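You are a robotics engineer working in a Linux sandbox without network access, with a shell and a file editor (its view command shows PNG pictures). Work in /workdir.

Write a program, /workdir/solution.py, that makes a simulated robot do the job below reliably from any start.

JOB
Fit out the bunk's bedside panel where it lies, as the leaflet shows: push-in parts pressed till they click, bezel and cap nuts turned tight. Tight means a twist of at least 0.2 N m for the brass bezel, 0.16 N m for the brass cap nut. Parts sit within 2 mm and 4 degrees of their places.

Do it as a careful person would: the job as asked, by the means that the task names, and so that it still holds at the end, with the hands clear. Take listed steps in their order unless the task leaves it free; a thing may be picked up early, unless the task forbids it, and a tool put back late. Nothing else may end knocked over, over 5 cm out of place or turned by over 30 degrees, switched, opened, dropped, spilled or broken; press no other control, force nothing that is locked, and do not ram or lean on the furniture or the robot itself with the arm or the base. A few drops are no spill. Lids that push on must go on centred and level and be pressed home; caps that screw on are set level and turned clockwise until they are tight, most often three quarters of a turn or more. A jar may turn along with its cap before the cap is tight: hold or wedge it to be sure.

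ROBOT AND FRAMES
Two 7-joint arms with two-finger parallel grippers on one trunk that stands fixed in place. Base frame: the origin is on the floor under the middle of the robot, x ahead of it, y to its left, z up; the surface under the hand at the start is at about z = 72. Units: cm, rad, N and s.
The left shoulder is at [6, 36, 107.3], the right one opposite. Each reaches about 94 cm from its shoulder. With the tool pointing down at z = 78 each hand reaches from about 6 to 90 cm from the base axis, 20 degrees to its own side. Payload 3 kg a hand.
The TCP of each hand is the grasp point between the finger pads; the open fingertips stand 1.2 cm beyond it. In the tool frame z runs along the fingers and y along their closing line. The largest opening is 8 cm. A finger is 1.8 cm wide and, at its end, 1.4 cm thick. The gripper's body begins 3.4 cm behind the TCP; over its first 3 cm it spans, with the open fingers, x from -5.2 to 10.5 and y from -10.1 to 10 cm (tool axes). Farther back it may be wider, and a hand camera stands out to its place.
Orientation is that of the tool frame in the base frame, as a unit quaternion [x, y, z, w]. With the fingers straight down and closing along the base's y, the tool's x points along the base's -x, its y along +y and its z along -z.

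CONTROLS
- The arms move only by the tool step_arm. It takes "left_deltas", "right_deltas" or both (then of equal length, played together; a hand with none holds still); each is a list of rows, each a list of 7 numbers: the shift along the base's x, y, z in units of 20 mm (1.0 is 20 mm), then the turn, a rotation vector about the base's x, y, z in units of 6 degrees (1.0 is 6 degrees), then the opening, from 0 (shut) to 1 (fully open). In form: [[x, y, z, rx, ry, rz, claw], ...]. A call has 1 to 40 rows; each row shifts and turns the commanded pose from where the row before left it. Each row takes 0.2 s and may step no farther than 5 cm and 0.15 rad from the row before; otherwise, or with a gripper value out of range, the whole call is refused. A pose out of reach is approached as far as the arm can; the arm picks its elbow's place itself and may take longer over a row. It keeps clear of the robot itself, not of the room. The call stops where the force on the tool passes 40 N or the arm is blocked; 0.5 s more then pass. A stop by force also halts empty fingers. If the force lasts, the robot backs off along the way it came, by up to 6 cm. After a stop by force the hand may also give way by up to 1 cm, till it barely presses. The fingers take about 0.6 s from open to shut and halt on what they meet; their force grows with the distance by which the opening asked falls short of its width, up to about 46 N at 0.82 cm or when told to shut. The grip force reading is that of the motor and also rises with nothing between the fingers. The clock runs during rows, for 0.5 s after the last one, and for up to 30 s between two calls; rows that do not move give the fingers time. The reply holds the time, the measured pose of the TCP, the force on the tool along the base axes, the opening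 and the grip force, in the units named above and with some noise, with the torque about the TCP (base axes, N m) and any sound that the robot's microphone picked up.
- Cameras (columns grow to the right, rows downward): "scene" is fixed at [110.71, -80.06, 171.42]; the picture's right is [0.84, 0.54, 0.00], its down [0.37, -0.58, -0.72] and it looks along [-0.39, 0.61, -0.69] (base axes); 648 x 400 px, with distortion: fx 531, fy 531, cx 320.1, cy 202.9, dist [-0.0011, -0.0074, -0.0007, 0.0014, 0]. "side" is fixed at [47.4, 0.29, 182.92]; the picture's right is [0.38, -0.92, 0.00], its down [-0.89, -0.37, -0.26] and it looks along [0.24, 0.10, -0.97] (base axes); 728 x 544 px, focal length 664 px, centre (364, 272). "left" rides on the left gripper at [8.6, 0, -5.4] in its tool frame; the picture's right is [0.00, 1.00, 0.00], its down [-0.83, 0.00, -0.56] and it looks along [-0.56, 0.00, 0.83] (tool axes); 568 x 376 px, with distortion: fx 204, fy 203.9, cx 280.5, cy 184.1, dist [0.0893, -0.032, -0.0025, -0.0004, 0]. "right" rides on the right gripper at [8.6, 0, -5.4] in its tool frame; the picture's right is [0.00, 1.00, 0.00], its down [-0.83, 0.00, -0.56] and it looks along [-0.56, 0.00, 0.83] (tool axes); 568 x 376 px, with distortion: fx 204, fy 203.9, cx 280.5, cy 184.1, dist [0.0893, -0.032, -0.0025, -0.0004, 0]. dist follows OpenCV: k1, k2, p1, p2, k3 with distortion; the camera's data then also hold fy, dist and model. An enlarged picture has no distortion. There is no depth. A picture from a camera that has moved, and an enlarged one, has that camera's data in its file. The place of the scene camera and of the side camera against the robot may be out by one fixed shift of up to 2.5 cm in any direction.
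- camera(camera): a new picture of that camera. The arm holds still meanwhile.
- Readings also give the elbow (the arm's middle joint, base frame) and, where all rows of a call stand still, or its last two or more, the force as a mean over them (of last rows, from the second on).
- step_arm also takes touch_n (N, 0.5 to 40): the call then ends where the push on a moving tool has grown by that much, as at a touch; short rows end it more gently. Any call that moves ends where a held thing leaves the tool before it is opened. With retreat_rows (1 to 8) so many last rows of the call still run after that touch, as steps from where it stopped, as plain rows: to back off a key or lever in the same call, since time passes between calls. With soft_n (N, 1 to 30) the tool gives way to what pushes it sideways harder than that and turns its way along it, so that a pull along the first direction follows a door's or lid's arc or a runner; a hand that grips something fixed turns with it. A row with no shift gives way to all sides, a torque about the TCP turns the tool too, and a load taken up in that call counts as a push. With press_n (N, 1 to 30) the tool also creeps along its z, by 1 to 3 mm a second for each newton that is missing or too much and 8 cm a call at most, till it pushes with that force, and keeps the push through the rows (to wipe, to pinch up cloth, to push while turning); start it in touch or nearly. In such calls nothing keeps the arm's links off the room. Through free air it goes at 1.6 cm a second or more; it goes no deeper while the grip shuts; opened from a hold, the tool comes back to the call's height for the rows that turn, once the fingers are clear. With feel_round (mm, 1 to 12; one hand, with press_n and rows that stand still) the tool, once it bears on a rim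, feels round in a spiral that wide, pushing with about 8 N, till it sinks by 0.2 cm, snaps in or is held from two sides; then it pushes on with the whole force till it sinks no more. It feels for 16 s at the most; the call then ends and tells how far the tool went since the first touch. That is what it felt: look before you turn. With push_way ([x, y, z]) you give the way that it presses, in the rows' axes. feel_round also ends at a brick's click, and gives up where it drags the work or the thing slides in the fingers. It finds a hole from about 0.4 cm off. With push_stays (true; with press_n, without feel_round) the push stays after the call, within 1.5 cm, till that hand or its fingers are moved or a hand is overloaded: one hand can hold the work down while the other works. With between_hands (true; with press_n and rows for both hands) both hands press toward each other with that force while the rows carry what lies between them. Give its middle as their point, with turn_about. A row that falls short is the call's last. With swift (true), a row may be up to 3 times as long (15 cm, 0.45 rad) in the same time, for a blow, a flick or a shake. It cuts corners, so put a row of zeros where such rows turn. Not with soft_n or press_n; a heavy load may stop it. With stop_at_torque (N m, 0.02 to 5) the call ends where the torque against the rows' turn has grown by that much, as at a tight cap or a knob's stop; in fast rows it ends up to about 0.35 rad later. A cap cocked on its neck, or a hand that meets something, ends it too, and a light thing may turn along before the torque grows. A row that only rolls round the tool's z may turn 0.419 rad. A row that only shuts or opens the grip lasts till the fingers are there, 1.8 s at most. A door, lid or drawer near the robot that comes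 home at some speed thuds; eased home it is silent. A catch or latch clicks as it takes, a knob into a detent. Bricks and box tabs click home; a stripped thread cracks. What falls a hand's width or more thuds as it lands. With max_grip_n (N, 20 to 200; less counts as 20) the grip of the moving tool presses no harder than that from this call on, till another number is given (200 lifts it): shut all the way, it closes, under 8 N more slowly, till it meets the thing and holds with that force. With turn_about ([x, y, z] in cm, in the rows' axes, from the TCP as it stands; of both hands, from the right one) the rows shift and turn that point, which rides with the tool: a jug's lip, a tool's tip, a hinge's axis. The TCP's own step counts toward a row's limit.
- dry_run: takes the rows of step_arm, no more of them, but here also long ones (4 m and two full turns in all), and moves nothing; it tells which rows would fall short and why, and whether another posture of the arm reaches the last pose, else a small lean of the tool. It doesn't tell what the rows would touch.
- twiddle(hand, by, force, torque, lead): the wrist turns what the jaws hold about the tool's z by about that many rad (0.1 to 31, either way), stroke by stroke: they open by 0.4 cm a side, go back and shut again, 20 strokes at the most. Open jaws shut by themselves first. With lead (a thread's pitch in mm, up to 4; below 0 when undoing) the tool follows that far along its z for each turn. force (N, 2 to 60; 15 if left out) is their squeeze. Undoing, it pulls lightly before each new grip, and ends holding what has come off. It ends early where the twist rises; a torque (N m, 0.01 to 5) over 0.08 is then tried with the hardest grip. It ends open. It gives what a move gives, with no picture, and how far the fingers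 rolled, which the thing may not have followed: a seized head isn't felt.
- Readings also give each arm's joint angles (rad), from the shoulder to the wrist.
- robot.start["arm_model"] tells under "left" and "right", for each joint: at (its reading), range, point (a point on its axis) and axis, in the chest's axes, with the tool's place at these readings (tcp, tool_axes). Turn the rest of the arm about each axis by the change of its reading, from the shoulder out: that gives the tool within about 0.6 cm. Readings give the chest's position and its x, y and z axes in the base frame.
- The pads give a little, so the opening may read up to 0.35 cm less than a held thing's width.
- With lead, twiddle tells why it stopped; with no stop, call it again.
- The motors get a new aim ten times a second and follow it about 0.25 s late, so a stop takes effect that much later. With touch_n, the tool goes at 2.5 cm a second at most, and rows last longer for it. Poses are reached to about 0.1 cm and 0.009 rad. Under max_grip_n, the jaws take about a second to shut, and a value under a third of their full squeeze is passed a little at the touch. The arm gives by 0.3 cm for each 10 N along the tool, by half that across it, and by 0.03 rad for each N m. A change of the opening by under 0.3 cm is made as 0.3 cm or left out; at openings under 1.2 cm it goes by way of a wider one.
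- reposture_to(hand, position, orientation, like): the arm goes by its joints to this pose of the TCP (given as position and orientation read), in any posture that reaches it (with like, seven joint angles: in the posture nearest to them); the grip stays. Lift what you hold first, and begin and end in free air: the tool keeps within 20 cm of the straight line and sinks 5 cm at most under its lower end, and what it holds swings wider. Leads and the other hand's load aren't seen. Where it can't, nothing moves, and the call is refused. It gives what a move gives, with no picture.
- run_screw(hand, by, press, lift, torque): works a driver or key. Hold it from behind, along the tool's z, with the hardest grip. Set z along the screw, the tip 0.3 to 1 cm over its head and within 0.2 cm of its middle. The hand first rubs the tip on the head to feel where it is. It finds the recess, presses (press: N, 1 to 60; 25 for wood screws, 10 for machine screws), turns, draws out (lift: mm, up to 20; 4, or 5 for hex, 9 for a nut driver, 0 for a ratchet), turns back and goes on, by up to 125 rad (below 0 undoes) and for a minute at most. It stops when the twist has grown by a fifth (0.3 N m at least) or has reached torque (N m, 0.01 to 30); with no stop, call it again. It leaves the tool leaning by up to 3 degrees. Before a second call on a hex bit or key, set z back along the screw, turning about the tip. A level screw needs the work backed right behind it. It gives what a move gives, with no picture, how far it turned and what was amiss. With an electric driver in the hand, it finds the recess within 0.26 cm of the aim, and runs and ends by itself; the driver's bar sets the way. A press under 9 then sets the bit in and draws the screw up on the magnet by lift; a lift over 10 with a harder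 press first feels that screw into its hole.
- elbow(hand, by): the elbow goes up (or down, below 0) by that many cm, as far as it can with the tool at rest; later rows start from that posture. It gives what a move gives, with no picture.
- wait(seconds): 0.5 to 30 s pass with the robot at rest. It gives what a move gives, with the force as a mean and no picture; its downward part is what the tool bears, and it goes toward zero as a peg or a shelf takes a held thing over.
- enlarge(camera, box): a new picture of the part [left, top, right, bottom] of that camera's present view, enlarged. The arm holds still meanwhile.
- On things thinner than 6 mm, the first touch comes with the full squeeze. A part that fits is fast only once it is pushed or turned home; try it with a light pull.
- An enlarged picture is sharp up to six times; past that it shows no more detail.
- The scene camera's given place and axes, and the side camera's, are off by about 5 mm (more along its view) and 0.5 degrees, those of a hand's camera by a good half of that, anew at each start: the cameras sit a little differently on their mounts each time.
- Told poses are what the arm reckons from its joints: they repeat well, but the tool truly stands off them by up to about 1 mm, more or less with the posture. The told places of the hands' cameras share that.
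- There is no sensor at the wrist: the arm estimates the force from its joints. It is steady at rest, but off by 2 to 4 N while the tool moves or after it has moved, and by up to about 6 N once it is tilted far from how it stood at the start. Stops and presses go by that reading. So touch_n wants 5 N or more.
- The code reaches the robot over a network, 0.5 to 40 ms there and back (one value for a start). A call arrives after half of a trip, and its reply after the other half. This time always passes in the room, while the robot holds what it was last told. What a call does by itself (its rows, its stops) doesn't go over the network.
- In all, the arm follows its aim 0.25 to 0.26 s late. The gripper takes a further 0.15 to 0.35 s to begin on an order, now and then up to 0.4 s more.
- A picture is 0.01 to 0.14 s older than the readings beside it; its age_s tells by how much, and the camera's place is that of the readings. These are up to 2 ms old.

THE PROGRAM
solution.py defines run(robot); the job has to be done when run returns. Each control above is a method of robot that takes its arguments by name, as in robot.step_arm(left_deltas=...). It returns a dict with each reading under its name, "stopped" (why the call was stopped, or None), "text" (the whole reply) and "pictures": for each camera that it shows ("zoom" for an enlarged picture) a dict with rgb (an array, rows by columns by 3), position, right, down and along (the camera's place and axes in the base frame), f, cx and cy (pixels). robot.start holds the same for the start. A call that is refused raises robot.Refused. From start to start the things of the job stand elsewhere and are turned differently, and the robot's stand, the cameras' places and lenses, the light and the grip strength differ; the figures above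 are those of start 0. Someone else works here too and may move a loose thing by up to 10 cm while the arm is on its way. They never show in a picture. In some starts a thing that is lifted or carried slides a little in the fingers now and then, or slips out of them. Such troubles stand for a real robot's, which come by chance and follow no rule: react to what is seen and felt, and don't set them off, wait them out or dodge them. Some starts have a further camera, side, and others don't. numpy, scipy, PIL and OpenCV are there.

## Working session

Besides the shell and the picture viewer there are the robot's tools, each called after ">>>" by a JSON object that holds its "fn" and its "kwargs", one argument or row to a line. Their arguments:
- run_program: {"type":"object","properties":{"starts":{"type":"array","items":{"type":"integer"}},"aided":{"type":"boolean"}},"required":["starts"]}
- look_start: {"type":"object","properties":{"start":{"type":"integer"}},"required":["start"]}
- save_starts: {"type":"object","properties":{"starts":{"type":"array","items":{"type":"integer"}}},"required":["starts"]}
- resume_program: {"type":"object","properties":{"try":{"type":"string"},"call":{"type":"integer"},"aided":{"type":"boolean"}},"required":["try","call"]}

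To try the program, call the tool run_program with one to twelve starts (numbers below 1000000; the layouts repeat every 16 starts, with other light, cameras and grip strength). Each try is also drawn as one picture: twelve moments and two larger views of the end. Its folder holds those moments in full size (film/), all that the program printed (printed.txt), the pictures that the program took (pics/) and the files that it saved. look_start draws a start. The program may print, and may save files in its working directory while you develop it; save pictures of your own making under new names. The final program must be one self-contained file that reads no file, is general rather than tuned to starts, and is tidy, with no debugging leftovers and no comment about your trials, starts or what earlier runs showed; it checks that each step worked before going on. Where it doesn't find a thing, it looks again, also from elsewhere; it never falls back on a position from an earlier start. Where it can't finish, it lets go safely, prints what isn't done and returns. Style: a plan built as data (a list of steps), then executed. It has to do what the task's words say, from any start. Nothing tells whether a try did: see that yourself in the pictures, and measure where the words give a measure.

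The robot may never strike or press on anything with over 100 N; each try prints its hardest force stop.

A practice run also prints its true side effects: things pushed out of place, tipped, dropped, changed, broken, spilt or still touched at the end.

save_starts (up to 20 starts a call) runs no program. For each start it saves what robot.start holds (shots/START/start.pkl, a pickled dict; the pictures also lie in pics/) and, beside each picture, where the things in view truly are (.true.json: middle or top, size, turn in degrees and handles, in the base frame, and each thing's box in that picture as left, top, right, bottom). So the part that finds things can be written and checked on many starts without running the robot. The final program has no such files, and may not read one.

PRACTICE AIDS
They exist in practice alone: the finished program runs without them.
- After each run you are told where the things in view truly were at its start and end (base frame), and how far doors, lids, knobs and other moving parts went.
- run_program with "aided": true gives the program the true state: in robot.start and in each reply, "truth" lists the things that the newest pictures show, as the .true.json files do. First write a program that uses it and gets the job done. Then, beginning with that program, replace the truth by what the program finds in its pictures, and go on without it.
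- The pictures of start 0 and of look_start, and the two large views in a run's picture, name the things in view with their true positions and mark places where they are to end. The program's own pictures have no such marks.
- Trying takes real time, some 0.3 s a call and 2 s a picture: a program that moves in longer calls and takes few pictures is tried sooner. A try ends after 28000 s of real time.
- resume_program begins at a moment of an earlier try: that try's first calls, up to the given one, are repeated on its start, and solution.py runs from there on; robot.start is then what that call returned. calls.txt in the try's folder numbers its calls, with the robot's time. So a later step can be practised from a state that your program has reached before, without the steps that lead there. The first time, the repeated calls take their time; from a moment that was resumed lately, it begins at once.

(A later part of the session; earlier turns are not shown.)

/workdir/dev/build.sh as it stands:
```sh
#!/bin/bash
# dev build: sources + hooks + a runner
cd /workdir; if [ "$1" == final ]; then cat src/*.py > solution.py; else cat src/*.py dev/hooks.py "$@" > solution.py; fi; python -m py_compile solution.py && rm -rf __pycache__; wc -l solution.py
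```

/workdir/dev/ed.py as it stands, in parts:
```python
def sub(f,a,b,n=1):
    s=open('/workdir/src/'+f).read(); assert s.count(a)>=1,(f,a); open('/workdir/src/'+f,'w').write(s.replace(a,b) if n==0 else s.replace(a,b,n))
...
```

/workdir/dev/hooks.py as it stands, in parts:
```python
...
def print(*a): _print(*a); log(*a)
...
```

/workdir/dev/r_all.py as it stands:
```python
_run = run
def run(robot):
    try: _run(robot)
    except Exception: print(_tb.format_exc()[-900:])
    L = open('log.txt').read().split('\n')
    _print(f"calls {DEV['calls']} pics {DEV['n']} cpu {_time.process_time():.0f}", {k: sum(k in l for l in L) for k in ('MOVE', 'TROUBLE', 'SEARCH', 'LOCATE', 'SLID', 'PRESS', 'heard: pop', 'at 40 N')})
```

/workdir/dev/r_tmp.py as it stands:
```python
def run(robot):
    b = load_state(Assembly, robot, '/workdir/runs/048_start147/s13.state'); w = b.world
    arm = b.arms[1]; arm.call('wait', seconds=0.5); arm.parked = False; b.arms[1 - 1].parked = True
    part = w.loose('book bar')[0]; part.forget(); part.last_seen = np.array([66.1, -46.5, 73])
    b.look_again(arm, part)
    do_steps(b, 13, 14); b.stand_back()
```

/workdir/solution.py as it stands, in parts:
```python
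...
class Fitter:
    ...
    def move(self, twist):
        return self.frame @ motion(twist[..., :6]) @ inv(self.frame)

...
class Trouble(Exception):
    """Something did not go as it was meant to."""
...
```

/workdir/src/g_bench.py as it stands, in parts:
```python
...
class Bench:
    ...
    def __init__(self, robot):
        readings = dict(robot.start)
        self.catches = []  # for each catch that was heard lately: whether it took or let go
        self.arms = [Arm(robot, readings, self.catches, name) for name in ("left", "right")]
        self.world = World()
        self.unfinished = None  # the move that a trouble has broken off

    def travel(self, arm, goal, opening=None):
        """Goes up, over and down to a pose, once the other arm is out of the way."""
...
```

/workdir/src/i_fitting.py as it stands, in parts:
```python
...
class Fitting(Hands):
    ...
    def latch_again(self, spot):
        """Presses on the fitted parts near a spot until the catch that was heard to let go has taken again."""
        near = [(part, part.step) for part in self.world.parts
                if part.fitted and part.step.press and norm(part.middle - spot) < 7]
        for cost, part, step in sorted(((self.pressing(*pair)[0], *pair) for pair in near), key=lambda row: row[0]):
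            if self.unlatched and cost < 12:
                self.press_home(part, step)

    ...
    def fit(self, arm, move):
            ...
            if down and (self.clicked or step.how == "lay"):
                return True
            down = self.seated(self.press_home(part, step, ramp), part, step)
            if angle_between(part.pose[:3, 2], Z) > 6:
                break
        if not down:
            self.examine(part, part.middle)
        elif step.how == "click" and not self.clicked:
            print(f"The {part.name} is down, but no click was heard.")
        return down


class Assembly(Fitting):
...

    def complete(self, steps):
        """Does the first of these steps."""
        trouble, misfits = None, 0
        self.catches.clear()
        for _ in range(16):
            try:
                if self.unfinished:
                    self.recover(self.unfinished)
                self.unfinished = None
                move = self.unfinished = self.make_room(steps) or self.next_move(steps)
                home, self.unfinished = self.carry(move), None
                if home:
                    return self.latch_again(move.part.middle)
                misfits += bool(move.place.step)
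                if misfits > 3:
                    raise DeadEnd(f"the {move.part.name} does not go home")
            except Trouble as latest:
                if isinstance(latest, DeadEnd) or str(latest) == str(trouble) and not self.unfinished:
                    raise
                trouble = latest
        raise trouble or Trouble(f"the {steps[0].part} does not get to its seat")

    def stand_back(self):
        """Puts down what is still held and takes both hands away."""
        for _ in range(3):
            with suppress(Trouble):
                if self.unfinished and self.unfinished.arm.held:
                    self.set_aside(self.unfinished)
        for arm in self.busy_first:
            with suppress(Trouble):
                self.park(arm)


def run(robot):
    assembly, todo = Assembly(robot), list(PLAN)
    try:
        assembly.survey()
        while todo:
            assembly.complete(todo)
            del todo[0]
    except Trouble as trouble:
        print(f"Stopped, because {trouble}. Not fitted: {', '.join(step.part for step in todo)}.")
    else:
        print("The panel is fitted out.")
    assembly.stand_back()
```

View /workdir/runs/058_start207/film.png

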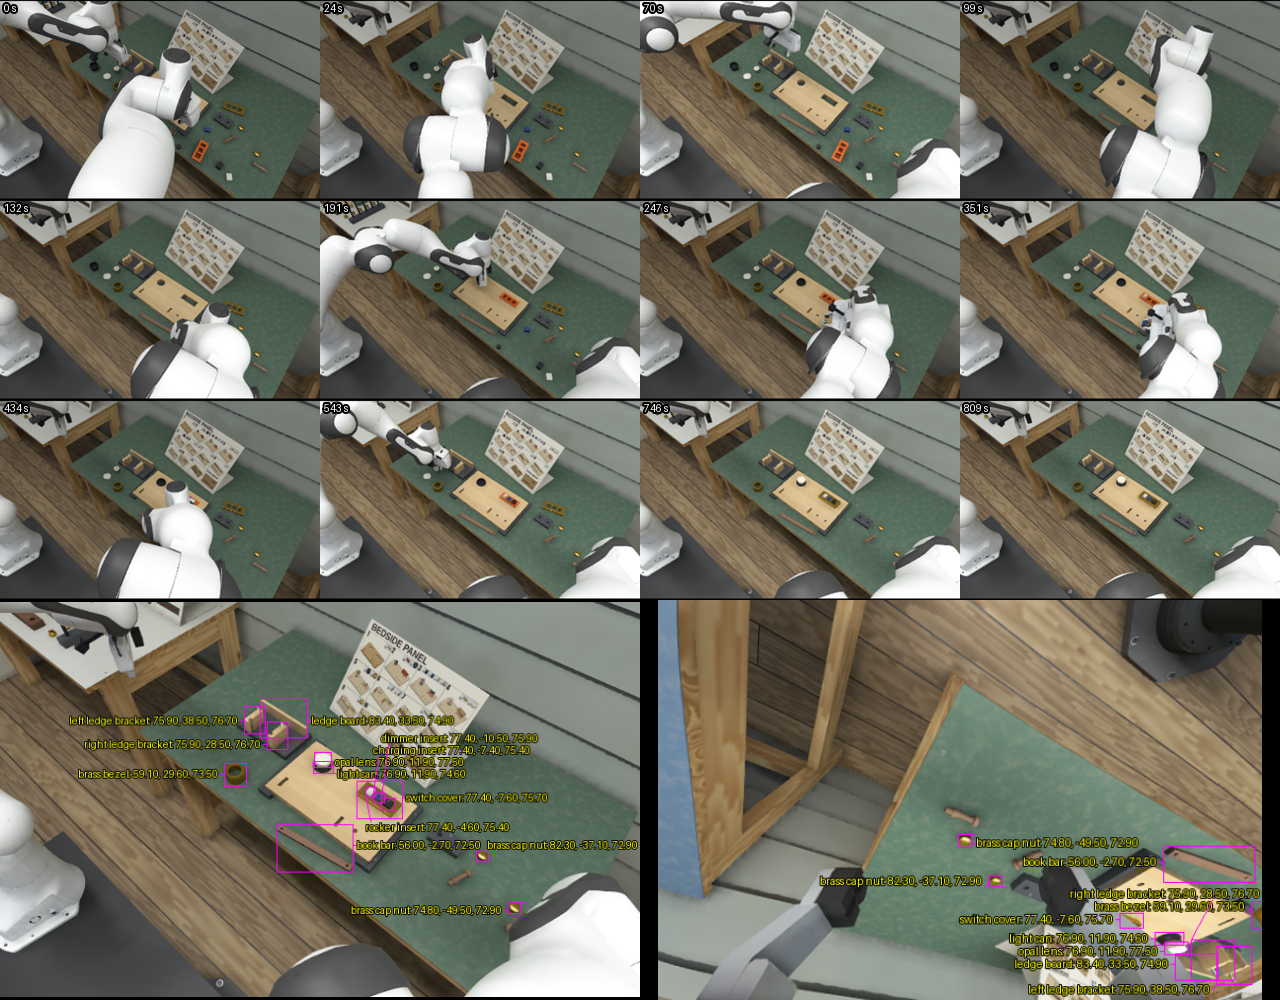

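```bash
cd /workdir && awk '$2>640' runs/058_start207/calls.txt | tr '\n' ';' | cut -c1-3000; echo; ls runs/058_start207/pics | grep png | tail -50 | tr '\n' ' '; cat dev/mk.sh; cat dev/hooks.py | head -80
```

```text
357 642.5 s step_arm;358 644.2 s step_arm;359 645.5 s step_arm;360 646.4 s step_arm;361 647.4 s step_arm;362 648.5 s step_arm;363 648.5 s enlarge;364 654.5 s step_arm;365 657.5 s step_arm;366 657.5 s enlarge;367 658.7 s step_arm;368 659.8 s step_arm;369 659.8 s enlarge;370 661.0 s step_arm;371 662.3 s step_arm;372 664.6 s step_arm;373 665.5 s step_arm;374 666.5 s step_arm;375 669.8 s step_arm;376 669.8 s enlarge;377 671.3 s step_arm;378 671.3 s enlarge;379 672.7 s step_arm;380 674.0 s step_arm;381 675.0 s step_arm;382 677.5 s step_arm;383 680.0 s step_arm;384 682.5 s step_arm;385 684.2 s step_arm;386 685.6 s step_arm;387 686.5 s step_arm;388 687.4 s step_arm;389 688.7 s step_arm;390 688.8 s enlarge;391 694.3 s step_arm;392 698.5 s step_arm;393 698.5 s enlarge;394 701.2 s step_arm;395 702.3 s step_arm;396 703.6 s step_arm;397 704.6 s step_arm;398 704.6 s enlarge;399 707.2 s step_arm;400 707.2 s enlarge;401 711.1 s step_arm;402 711.1 s enlarge;403 716.7 s step_arm;404 716.8 s enlarge;405 720.2 s step_arm;406 720.2 s enlarge;407 723.2 s step_arm;408 723.2 s enlarge;409 726.0 s step_arm;410 726.0 s enlarge;411 731.8 s step_arm;412 734.4 s step_arm;413 734.4 s enlarge;414 737.4 s step_arm;415 737.4 s enlarge;416 740.3 s step_arm;417 740.3 s enlarge;418 746.0 s step_arm;419 747.2 s reposture_to;420 752.2 s step_arm;421 752.2 s enlarge;422 755.4 s step_arm;423 755.4 s enlarge;424 759.4 s step_arm;425 759.4 s enlarge;426 761.8 s step_arm;427 766.9 s step_arm;428 766.9 s enlarge;429 770.1 s step_arm;430 770.2 s enlarge;431 774.2 s step_arm;432 774.2 s enlarge;433 776.6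 s step_arm;434 779.8 s step_arm;435 779.8 s enlarge;436 783.0 s step_arm;437 783.0 s enlarge;438 787.2 s step_arm;439 787.3 s enlarge;440 792.1 s step_arm;441 795.2 s step_arm;442 795.2 s enlarge;443 798.4 s step_arm;444 798.5 s enlarge;445 802.7 s step_arm;446 802.7 s enlarge;447 807.5 s step_arm;448 808.6 s step_arm;

281_zoom.png 284_zoom.png 288_zoom.png 296_zoom.png 307_zoom.png 311_zoom.png 319_zoom.png 322_zoom.png 332_zoom.png 335_zoom.png 338_zoom.png 346_zoom.png 348_zoom.png 360_zoom.png 363_zoom.png 366_zoom.png 376_zoom.png 383_zoom.png 386_zoom.png 394_zoom.png 396_zoom.png 408_zoom.png 411_zoom.png 414_zoom.png 421_zoom.png 423_zoom.png 436_zoom.png 439_zoom.png 444_zoom.png 447_zoom.png 449_zoom.png 451_zoom.png 453_zoom.png 455_zoom.png 457_zoom.png 460_zoom.png 462_zoom.png 464_zoom.png 469_zoom.png 471_zoom.png 473_zoom.png 476_zoom.png 478_zoom.png 480_zoom.png 483_zoom.png 485_zoom.png 488_zoom.png 491_zoom.png 493_zoom.png 495_zoom.png #!/bin/bash
# mk.sh run state first last arm 'part' x y z : resume runner with one part lost near a spot
cat > /workdir/dev/r_tmp.py <<P
def run(robot):
    b = load_state(Assembly, robot, '/workdir/runs/$1/s$2.state'); w = b.world
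    arm = b.arms[$5]; arm.call('wait', seconds=0.5); arm.parked = False; b.arms[1 - $5].parked = True
    part = w.loose('$6')[0]; part.forget(); part.last_seen = np.array([$7, $8, $9])
    b.look_again(arm, part)
    do_steps(b, $3, $4); b.stand_back()
P
/workdir/dev/build.sh dev/r_tmp.py dev/r_all.py


# ===== DEV HOOKS =====
import pickle as _pickle, time as _time, os as _os, traceback as _tb
from PIL import Image as _Image
np.set_printoptions(precision=2, suppress=True, linewidth=200)
DEV = dict(n=0, calls=0, bench=None, tag='', verbose=True)
_print = print
_logf = open('log.txt', 'w', buffering=1)
def log(*a): _print(*a, file=_logf)
def print(*a): _print(*a); log(*a)
def _f(T): return f"{T[:3,3]} y{swing_and_yaw(T)[1]:.1f} t{-np.degrees(np.arcsin(np.clip(T[2,0],-1,1))):.1f} r{np.degrees(np.arcsin(np.clip(T[2,1],-1,1))):.1f}"
_call = Arm.call
def _logged(self, control, **k):
    r = _call(self, control, **k); DEV['calls'] += 1
    opts = {a: b for a, b in k.items() if not a.endswith('deltas')}
    rows = len(k.get(self.name + '_deltas', []))
    extra = [l.replace("the commanded pose now lies on the row's line, as far along as the tool got","").replace("the force on the tool changed by as much as was asked","TOUCH") for l in r["text"].split("\n") if not l.split(":")[0].strip().startswith(("left_", "right_", "chest", "clock", "left joints", "right joints", "stops so far"))]
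    if control != 'enlarge' or 'heard' in r['text']: log(f"   #{DEV['calls']} {r['clock']:.0f}s {self.name[0]} {control[:4]}{rows} {opts or ''} -> {_f(self.pose)} w{self.opening:.2f} F{self.read('contact_force')} M{self.read('wrist_torque')}", '|'.join(extra)[:420])
    return r
Arm.call = _logged
_picture = Arm.picture
def _saved(self, box):
    v = _picture(self, box); DEV['n'] += 1; v.number = DEV['n']
    name = f"v{DEV['n']:03d}"
    _Image.fromarray(v.rgb).save(name + '.png')
    w = DEV['bench'].world
    _pickle.dump(dict(arm=self.name, focal=v.focal, centre=v.centre, tool=v.tool, opening=self.opening, mount=self.mount, table_rgb=self.table_rgb,
                      held=w.parts.index(self.held) if self.held else None, grip=self.grip, table_z=w.table_z, tag=DEV['tag'],
                      fixtures={k: getattr(w, k).pose for k in ('panel', 'jig', 'rack', 'block', 'leaflet')},
                      parts=[(p.pose, p.fitted) for p in w.parts], truth=self.readings.get('truth')), open(name + '.pkl', 'wb'))
    log(f"   #{DEV['calls']} {name} {self.name[0]} zoom{v.focal/204:.1f} {DEV['tag']}")
    return v
Arm.picture = _saved
_best = Fitter.best
def _best_logged(self):
    f = _best(self)
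    if DEV['verbose']: log(f"      fit {[b.name for b in self.bodies][:2]} views{[getattr(v,'number',0) for v in self.views]} shift{f.twist[:3]} turn{np.degrees(f.twist[3:6])} q{f.quality:.2f} len{f.length:.0f}", f.twist[6:9] if len(f.twist) > 6 else '')
    return f
Fitter.best = _best_logged
_identify = identify
def identify(scan, blob, names):
    DEV['verbose'] = False; t = _time.process_time()
    m = _identify(scan, blob, names); DEV['verbose'] = True
    log(f"      identify {list(HUES)[blob.hue]} {blob.area:.0f} at{blob.middle}:", m and f"{m.name} {apply(m.pose, KINDS[m.name].shape.middle)} up{m.pose[2,:3]} x{heading(m.pose[:3,0]):.0f} z{heading(m.pose[:3,2]):.0f} score{m.score:.1f} cover{m.cover:.2f} q{m.quality:.2f} sight{m.in_sight:.2f} good={m.good}", f"{_time.process_time()-t:.1f}s")
    return m
_init = Bench.__init__
def _init_logged(self, robot):
    _init(self, robot); DEV['bench'] = self
Bench.__init__ = _init_logged
def dump_state(bench, name):
    w = bench.world
    _pickle.dump(dict(calls=DEV['calls'], n=DEV['n'], table_z=w.table_z, fixtures={k: getattr(w, k).pose for k in ('panel', 'jig', 'rack', 'block', 'leaflet')},
        parts=[(p.pose, p.fitted) for p in w.parts], readings={k: v for k, v in bench.arms[0].readings.items() if k != 'pictures'},
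        arms=[{k: getattr(a, k) for k in ('lens', 'told_offset', 'mount', 'table_rgb', 'asked', 'parked', 'shoulder', 'name', 'side')} for a in bench.arms]), open(name + '.state', 'wb'))
    log('STATE', name, 'after call', DEV['calls'])
def load_state(cls, robot, path):
    d = _pickle.load(open(path, 'rb')); b = cls.__new__(cls); b.world = w = World(); b.arms = []; b.catches = []; b.unfinished = None; w.table_z = d['table_z']
    DEV.update(calls=d['calls'], n=d['n'], bench=b)
    for k, T in d['fixtures'].items(): getattr(w, k).pose = T
    for p, (T, f) in zip(w.parts, d['parts']): p.pose, p.step = T, min([s for s in PLAN if s.part == p.name], key=lambda s: norm((w.panel.pose @ s.seat - T)[:3, 3])) if f else None
    for a in d['arms']:
        arm = Arm.__new__(Arm); arm.__dict__.update(a, robot=robot, readings=d['readings'], catches=b.catches, held=None, grip=None, strayed=False); b.arms.append(arm)
    return b
def list_parts(w):
    for k in ('panel', 'rack', 'block', 'leaflet'): T = getattr(w, k).pose; log('  ', k, T[:3, 3], round(float(heading(T[:3, 0])), 1))
    for p in w.parts: log('  ', p.name, None if p.pose is None else f"{p.middle} up{p.pose[2,:3]} x{heading(p.pose[:3,0]):.0f} z{heading(p.pose[:3,2]):.0f}")
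def describe(m,p):
    return f"{m.arm.name[0]} g{m.grasp[:3,3]} w{m.width:.2f} | {_f(p.pose@m.grasp)} -> {'SEAT' if m.place.step else 'DRAG' if not m.width else 'block' if m.place.host else 'put'} {_f(m.goal@m.grasp)} cost {m.cost:.1f}{' ROUGH' if m.rough else ''}"
def do_steps(b, first, last=18):
    for n in range(first, last): b.complete(PLAN[n:])
def _wrap(cls, name, before=None, after=None):
    f = getattr(cls, name)
    def g(self, *a, **k):
        if before: before(self, *a, **k)
        try: r = f(self, *a, **k)
        except Trouble as t:
            if not getattr(t, 'seen', False): log('TROUBLE in', name, ':', t); t.seen = True
            raise
        if after: after(self, r, *a, **k)
```

```bash
cd /workdir && python3 - <<'E'
import glob,json
from PIL import Image, ImageDraw
fs=sorted(glob.glob('runs/058_start207/pics/*.png'))
names=['436','439','444','447','449','451']
W,H=568,376
S=Image.new('RGB',(W*3,H*2))
for i,n in enumerate(names):
    im=Image.open(f'runs/058_start207/pics/{n}_zoom.png').convert('RGB').resize((W,H)); ImageDraw.Draw(im).text((3,3),n,fill='yellow'); S.paste(im,(i%3*W,i//3*H))
    j=json.load(open(f'runs/058_start207/pics/{n}_zoom.json')); print(n,{k:j[k] for k in j if k in('position','f')})
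S.save('/tmp/a.png')
E
grep -n enlarge runs/058_start207/calls.txt | wc -l; ls runs/058_start207/pics | grep -c zoom.png; sed -n 80,200p dev/hooks.py; cat dev/r_all.py
```

```text
436 {'position': [70.93, 17.84, 87.97], 'f': 634.1}
439 {'position': [48.85, -26.64, 86.21], 'f': 1148.0}
444 {'position': [48.85, -26.67, 94.2], 'f': 198.8}
447 {'position': [45.63, -21.43, 100.53], 'f': 198.8}
449 {'position': [53.41, -26.52, 99.93], 'f': 198.8}
451 {'position': [47.27, -13.28, 99.87], 'f': 198.8}
121
121
        if after: after(self, r, *a, **k)
        return r
    setattr(cls, name, g)
def _inpanel(self, part):
    T = inv(self.world.panel.pose) @ part.pose
    return f"{T[:3,3]} tilt{angle_between(T[:3,2],Z):.1f}"
_wrap(Assembly, 'carry', before=lambda s, move: log('MOVE', move.part.name, describe(move, move.part)))
_wrap(Assembly, 'sight', after=lambda s, r, arm, part, *a: part.kind.mistakes and log('      doubts', part.doubts))
_wrap(Assembly, 'enter', after=lambda s, r, arm, move: log('      entered', _inpanel(s, arm.held), 'room', r[1], 'home', _f(r[0])))
_wrap(Assembly, 'let_go', before=lambda s, arm, part, gap: log('      let go at', _inpanel(s, part)))
_wrap(Assembly, 'fit', after=lambda s, r, *a: log('FITTED', r))
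_wrap(Assembly, 'recover', before=lambda s, *a: log('RECOVER'))
def truth(b, *names):
    r = b.arms[0].robot.camera(camera='scene'); DEV['calls'] += 1
    log('   TRUE', '; '.join(f"{t['name']} {t['centre']} yaw{t['yaw']} tilt{t['tilt']} z{t['foot_top_z']}" for t in r.get('truth', []) if any(n in t['name'] for n in names)), [l for l in r['text'].split('\n') if 'heard' in l] or '')
    return r
_wrap(Assembly, 'complete', before=lambda s, steps: log('=== STEP', 18 - len(steps), steps[0].part, f"cpu{_time.process_time():.0f}"), after=lambda s, r, steps: dump_state(s, f's{19 - len(steps)}'))
_wrap(Assembly, 'survey', after=lambda s, r: (list_parts(s.world), dump_state(s, 's0')))
_wrap(Assembly, 'seated', after=lambda s, r, arm, part, step: log('      seated', r, _inpanel(s, part), s.catches))
_wrap(Assembly, 'press_home', before=lambda s, part, *a: log('PRESS', part.name))
_wrap(Assembly, 'next_move')
_wrap(Assembly, 'find', before=lambda s, parts: all(p.pose is None for p in parts) and log('SEARCH', parts[0].name))
_wrap(Part, 'forget', before=lambda p: p.pose is not None and log('FORGET', p.name, p.middle))
_wrap(Assembly, 'check_grip', before=lambda s, arm, view: DEV.update(grip=arm.grip), after=lambda s, r, arm, view: (lambda T: (norm(T[:3,3]) > 0.25 or norm(rotvec(T[:3,:3])) > 0.06) and log('SLID', arm.held.name, T[:3,3], np.degrees(rotvec(T[:3,:3]))))(arm.grip @ inv(DEV['grip'])))
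_locate = Search.best
def _locate_logged(self, *h):
    DEV['verbose'] = False; t = _time.process_time()
    m = _locate(self, *h); DEV['verbose'] = True
    log(f"LOCATE {m.name} views{[s.view.number for s in self.scans]} spot{self.spot} -> {apply(m.pose, self.part.shape.middle)} up{m.pose[2,:3]} x{heading(m.pose[:3,0]):.0f} z{heading(m.pose[:3,2]):.0f} score{m.score:.1f} cover{m.cover:.2f} q{m.quality:.2f} {_time.process_time()-t:.1f}s")
    return m
Search.best = _locate_logged
_run = run
def run(robot):
    try: _run(robot)
    except Exception: print(_tb.format_exc()[-900:])
    L = open('log.txt').read().split('\n')
    _print(f"calls {DEV['calls']} pics {DEV['n']} cpu {_time.process_time():.0f}", {k: sum(k in l for l in L) for k in ('MOVE', 'TROUBLE', 'SEARCH', 'LOCATE', 'SLID', 'PRESS', 'heard: pop', 'at 40 N')})
```

View /tmp/a.png

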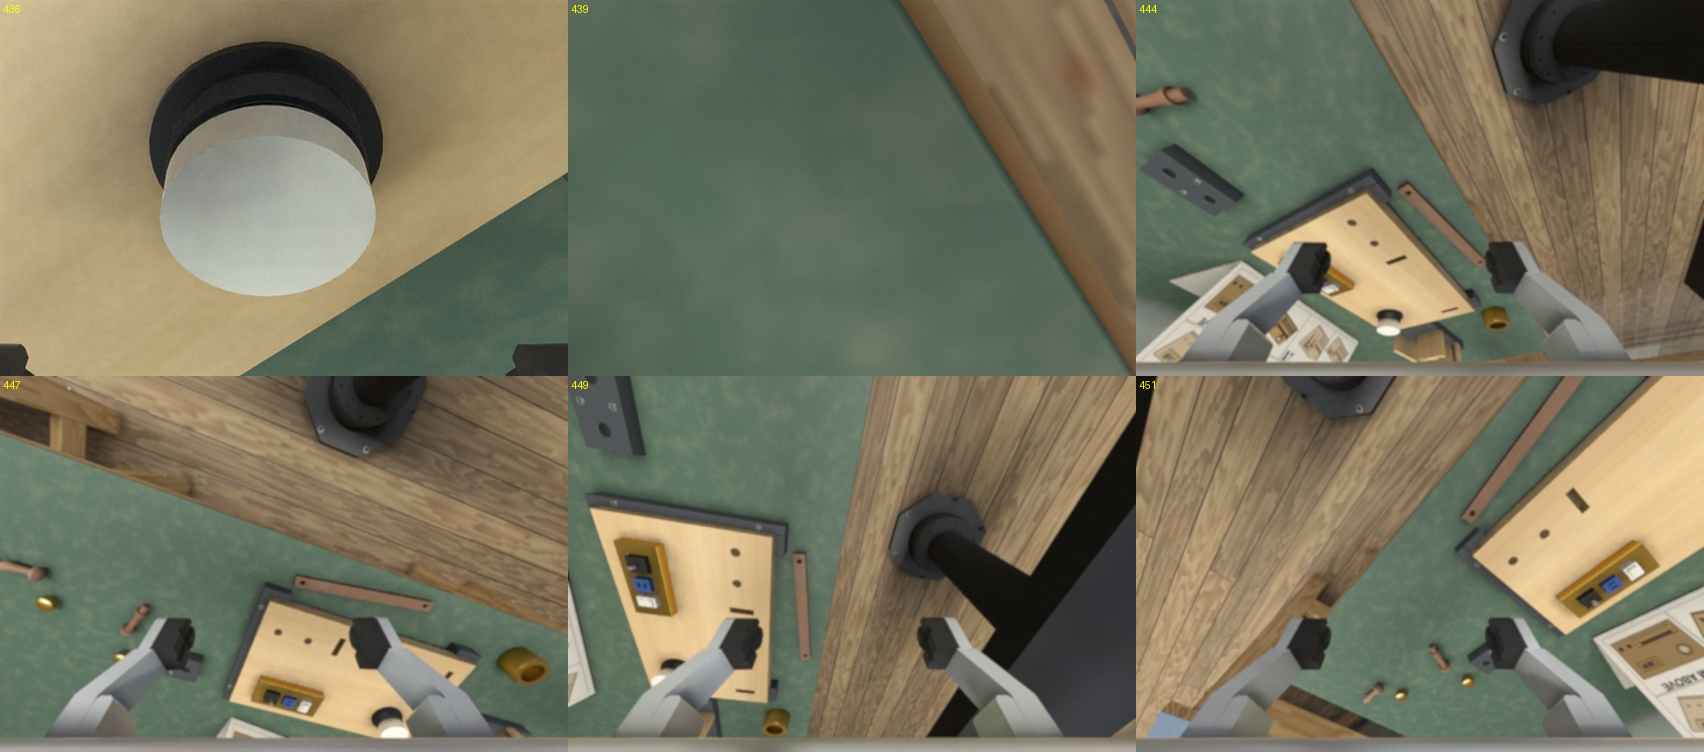

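```bash
cd /workdir && python3 - <<'E'
import glob,json,re
from PIL import Image, ImageDraw
fs=sorted(glob.glob('runs/058_start207/pics/*_zoom.png'))
calls=[l.split() for l in open('runs/058_start207/calls.txt') if 'enlarge' in l]
sel=[(f,c) for f,c in zip(fs,calls) if 235<float(c[1])<545]
print(len(sel))
W,H=284,188; cols=7
S=Image.new('RGB',(W*cols,H*((len(sel)+cols-1)//cols)))
for i,(f,c) in enumerate(sel):
    im=Image.open(f).convert('RGB').resize((W,H)); ImageDraw.Draw(im).text((3,3),f"{f[-12:-9]} #{c[0]} {c[1]}s",fill='yellow'); S.paste(im,(i%cols*W,i//cols*H))
S.save('/tmp/a.png')
E
```

```text
34
```

View /tmp/a.png

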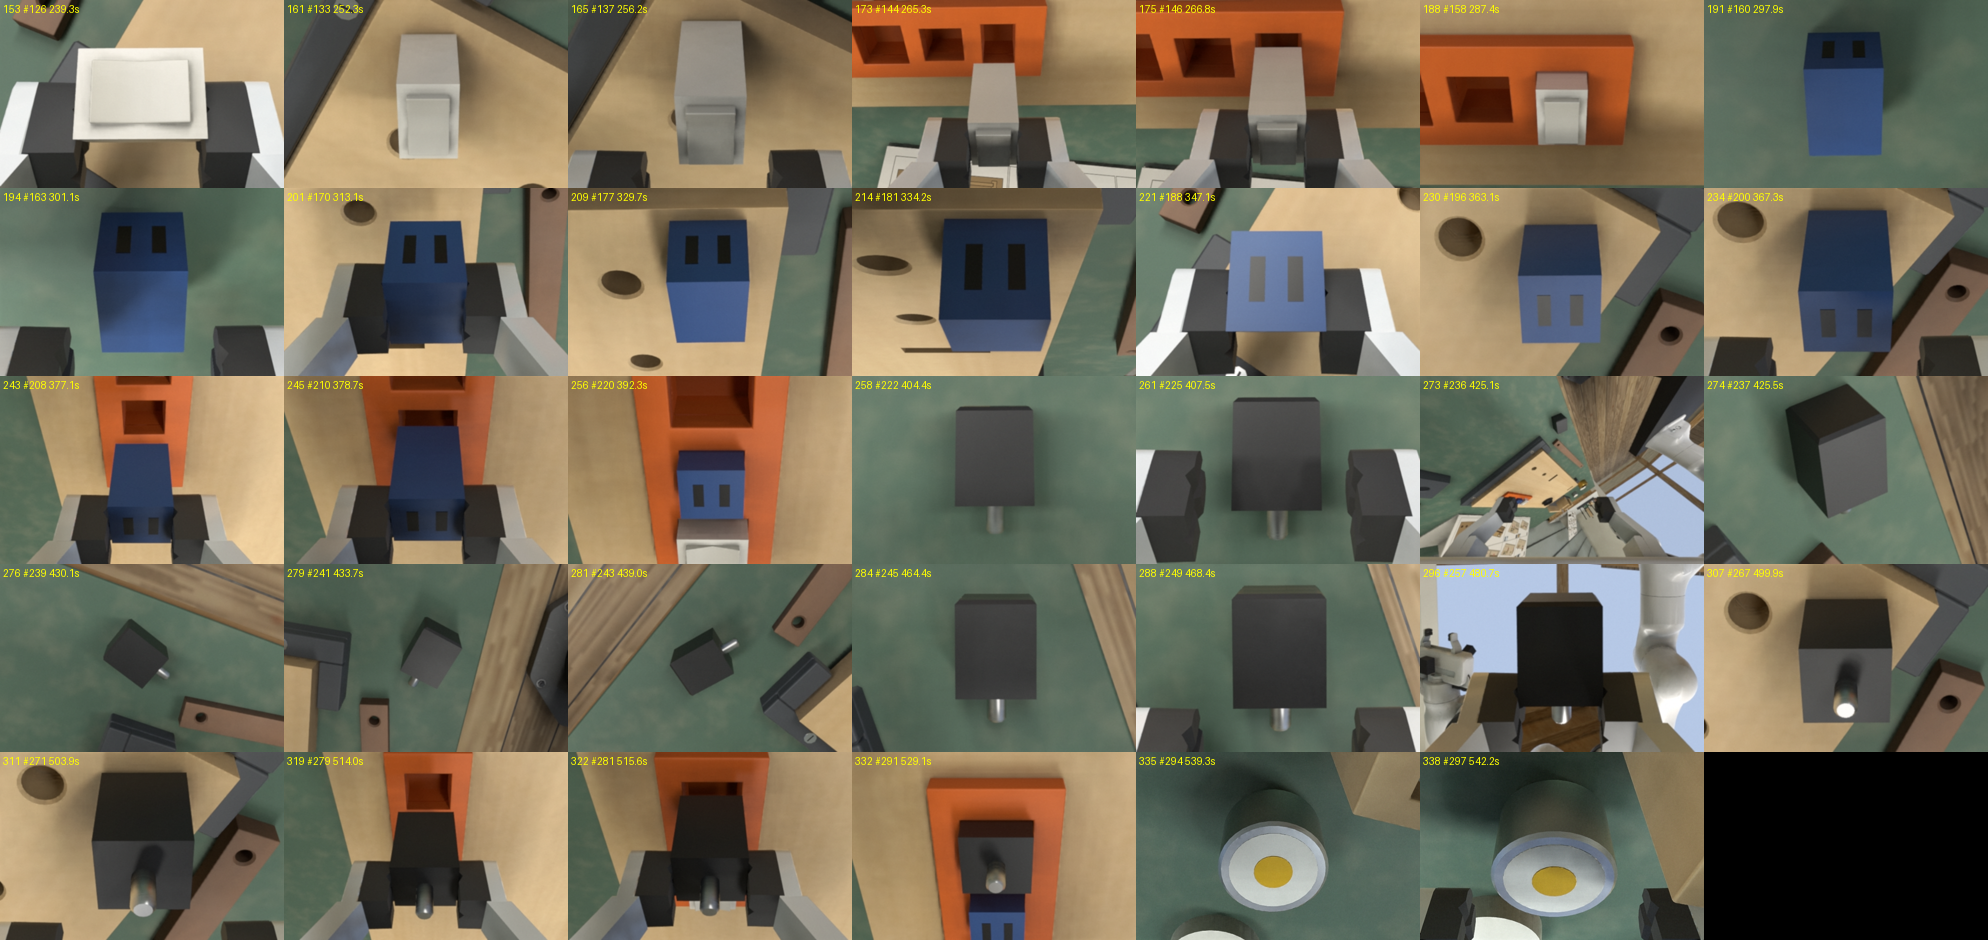

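```bash
cd /workdir && cat > dev/ends.py <<'E'
import sys,glob
import numpy as np, cv2
from PIL import Image, ImageDraw
run=sys.argv[1]; starts=sys.argv[2:]
W,H=480,330; cols=4
S=Image.new('RGB',(W*cols,H*((len(starts)+cols-1)//cols)))
for i,s in enumerate(starts):
    im=Image.open(sorted(glob.glob(f'/workdir/runs/{run}_start{s}/pics/*_zoom.png'))[-1]).convert('RGB').resize((W,H//1))
    last=Image.open(sorted(glob.glob(f'/workdir/runs/{run}_start{s}/film/*.png'))[-1]).convert('RGB')
    w,h=last.size
    im=last.crop((int(w*.27),int(h*.22),int(w*.73),int(h*.73))).resize((W,H),Image.LANCZOS)
    ImageDraw.Draw(im).text((3,3),s,fill='yellow'); S.paste(im,(i%cols*W,i//cols*H))
S.save('/tmp/a.png')
E
python3 dev/ends.py 058 200 201 202 203 204 205 206 208 209 210 211
```

```text
(no output)
```

View /tmp/a.png

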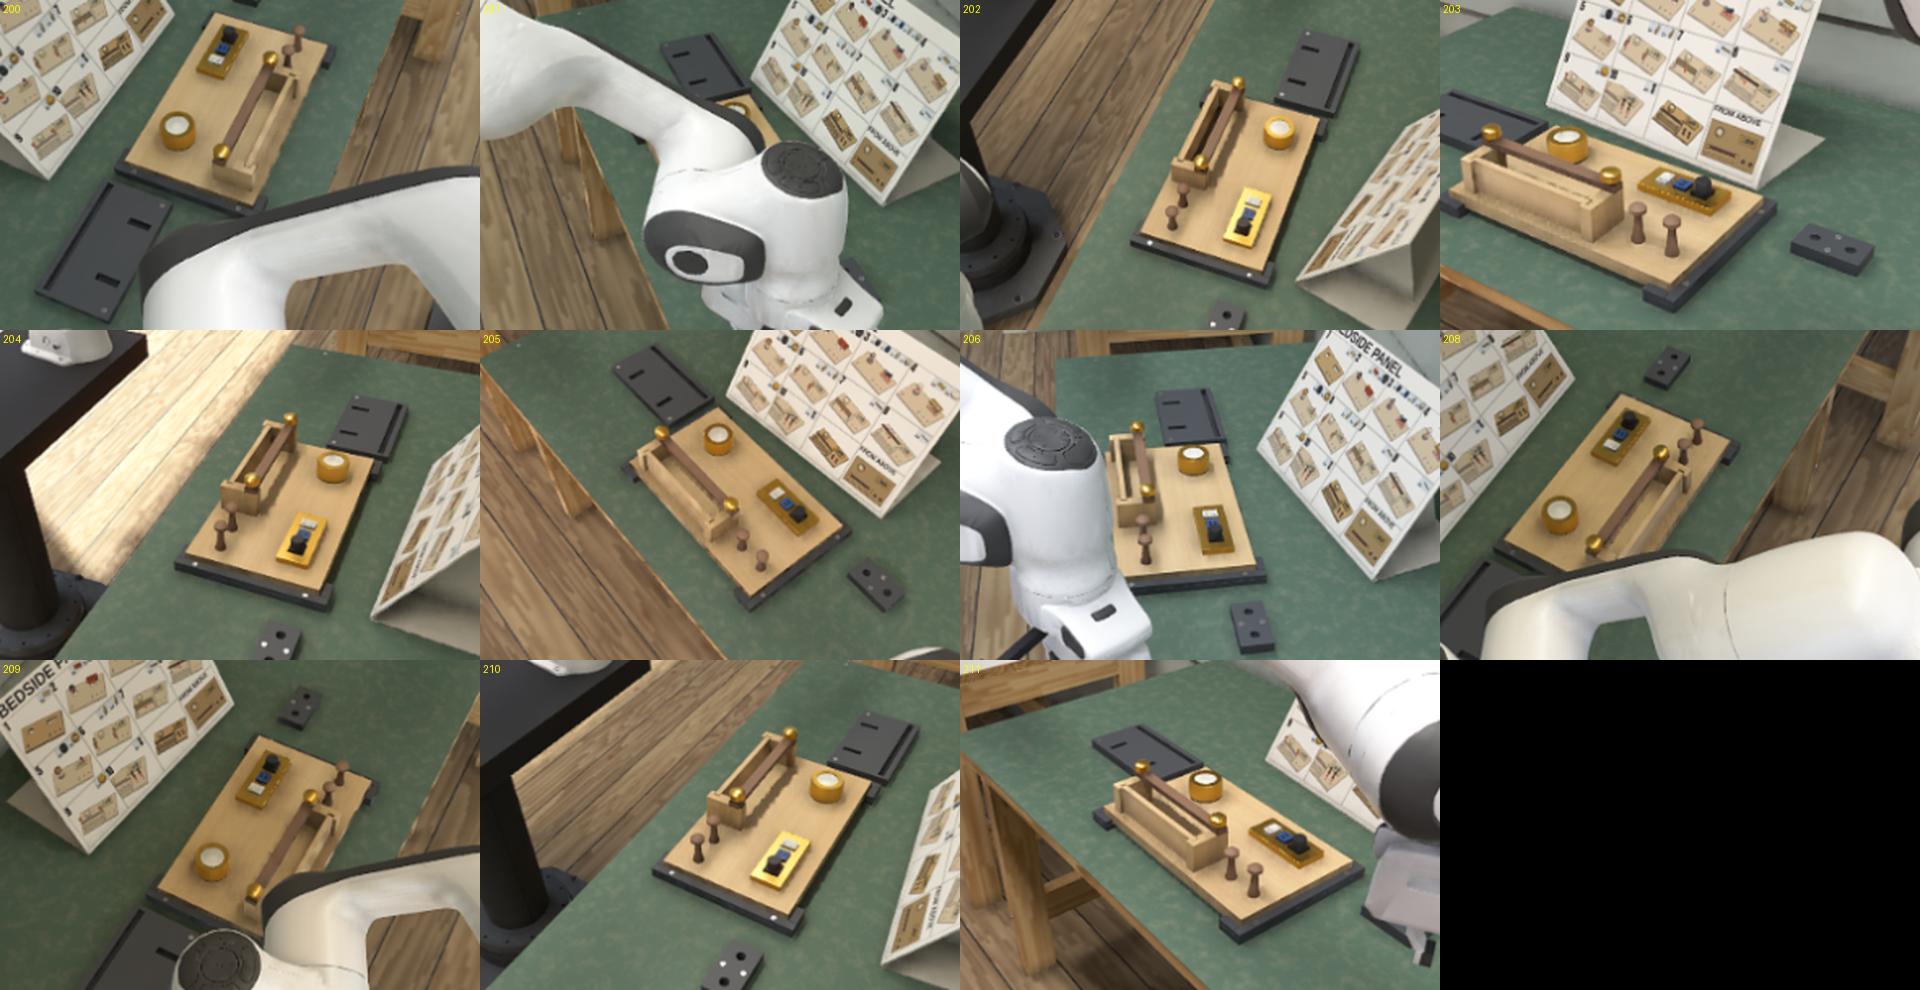

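```bash
cd /workdir && cat dev/ed.py && cd dev && python3 - <<'E'
from ed import sub
sub('g_bench.py','''        self.unfinished = None  # the move that a trouble has broken off
''','''        self.unfinished = None  # the move that a trouble has broken off
        self.flaws = []  # what is amiss with the parts that are in their seats
''')
sub('i_fitting.py','''            print(f"The {part.name} is down, but no click was heard.")
''','''            self.flaws.append(f"the {part.name} is down but has not clicked")
''')
sub('i_fitting.py','''    def complete(self, steps):
        """Does the first of these steps."""
        trouble, misfits = None, 0
        self.catches.clear()
        for _ in range(16):
''','''    def bring_home(self, steps):
        """Makes moves until the part of the first of these steps is in its seat; gives that part."""
        trouble, misfits = None, 0
        for _ in range(16):
''')
sub('i_fitting.py','''                    return self.latch_again(move.part.middle)
''','''                    return move.part
''')
sub('i_fitting.py','''                trouble = latest
        raise trouble or Trouble(f"the {steps[0].part} does not get to its seat")
''','''                trouble = latest
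                print(f"Going at it again, because {trouble}.")
        raise trouble or Trouble(f"the {steps[0].part} does not get to its seat")

    def complete(self, steps):
        """Does the first of these steps, and sees to it that no catch is left open by that."""
        self.catches.clear()
        part = self.bring_home(steps)
        for _ in range(2):
            with suppress(Trouble):
                self.latch_again(part.middle)
        if self.unlatched:
            self.flaws.append(f"a catch near the {part.name} has let go and does not take again")
''')
sub('i_fitting.py','''    except Trouble as trouble:
        print(f"Stopped, because {trouble}. Not fitted: {', '.join(step.part for step in todo)}.")
    else:
        print("The panel is fitted out.")
    assembly.stand_back()
''','''    except Exception as trouble:  # whatever it is, the hands still have to let go and leave
        print(f"Stopped, because {trouble}. Not fitted: {', '.join(step.part for step in todo)}.")
    if assembly.flaws:
        print(f"Not made fast: {'; '.join(assembly.flaws)}.")
    elif not todo:
        print("The panel is fitted out.")
    assembly.stand_back()
''')
E
cd /workdir && sed -i 's/b.unfinished = None; w.table_z/b.unfinished = None; b.flaws = []; w.table_z/' dev/hooks.py && dev/build.sh final && awk 'length>124' solution.py | wc -l && diff keep/final_c.py solution.py; python3 - <<'E'
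import glob
from PIL import Image
fs=sorted(glob.glob('/workdir/runs/058_start201/pics/*_zoom.png'),key=lambda f:int(f.split('/')[-1].split('_')[0]))
S=Image.new('RGB',(426*3,282))
for i,f in enumerate(fs[-3:]): S.paste(Image.open(f).convert('RGB').resize((426,282)),(426*i,0))
S.save('/tmp/a.png')
E
```

```text
def sub(f,a,b,n=1):
    s=open('/workdir/src/'+f).read(); assert s.count(a)>=1,(f,a); open('/workdir/src/'+f,'w').write(s.replace(a,b) if n==0 else s.replace(a,b,n))
def span(f,a,b,new):
    """replace from the start of a up to the start of b (or the end)"""
    s=open('/workdir/src/'+f).read(); i=s.index(a); j=len(s) if b is None else s.index(b,i+1); open('/workdir/src/'+f,'w').write(s[:i]+new+s[j:])
2427 solution.py
0
1716a1717
>         self.flaws = []  # what is amiss with the parts that are in their seats
2288c2289
<             print(f"The {part.name} is down, but no click was heard.")
---
>             self.flaws.append(f"the {part.name} is down but has not clicked")
2370,2371c2371,2372
<     def complete(self, steps):
<         """Does the first of these steps."""
---
>     def bring_home(self, steps):
>         """Makes moves until the part of the first of these steps is in its seat; gives that part."""
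2373d2373
<         self.catches.clear()
2382c2382
<                     return self.latch_again(move.part.middle)
---
>                     return move.part
2389a2390
>                 print(f"Going at it again, because {trouble}.")
2391a2393,2402
>     def complete(self, steps):
>         """Does the first of these steps, and sees to it that no catch is left open by that."""
>         self.catches.clear()
>         part = self.bring_home(steps)
>         for _ in range(2):
>             with suppress(Trouble):
>                 self.latch_again(part.middle)
>         if self.unlatched:
>             self.flaws.append(f"a catch near the {part.name} has let go and does not take again")
> 
2410c2421
<     except Trouble as trouble:
---
>     except Exception as trouble:  # whatever it is, the hands still have to let go and leave
2412c2423,2425
<     else:
---
>     if assembly.flaws:
>         print(f"Not made fast: {'; '.join(assembly.flaws)}.")
>     elif not todo:
```

View /tmp/a.png

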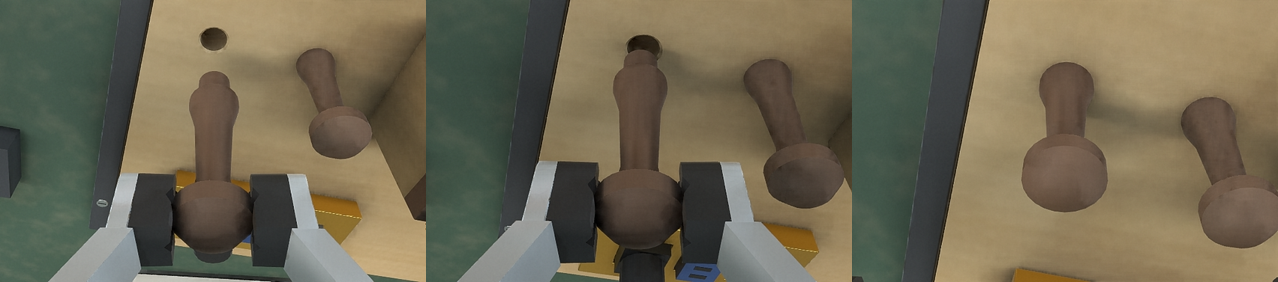

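```bash
cd /workdir && cp solution.py keep/final_d.py && md5sum solution.py
```

```text
f973000d8ad750dea76c6a73fade5ff7  solution.py
```

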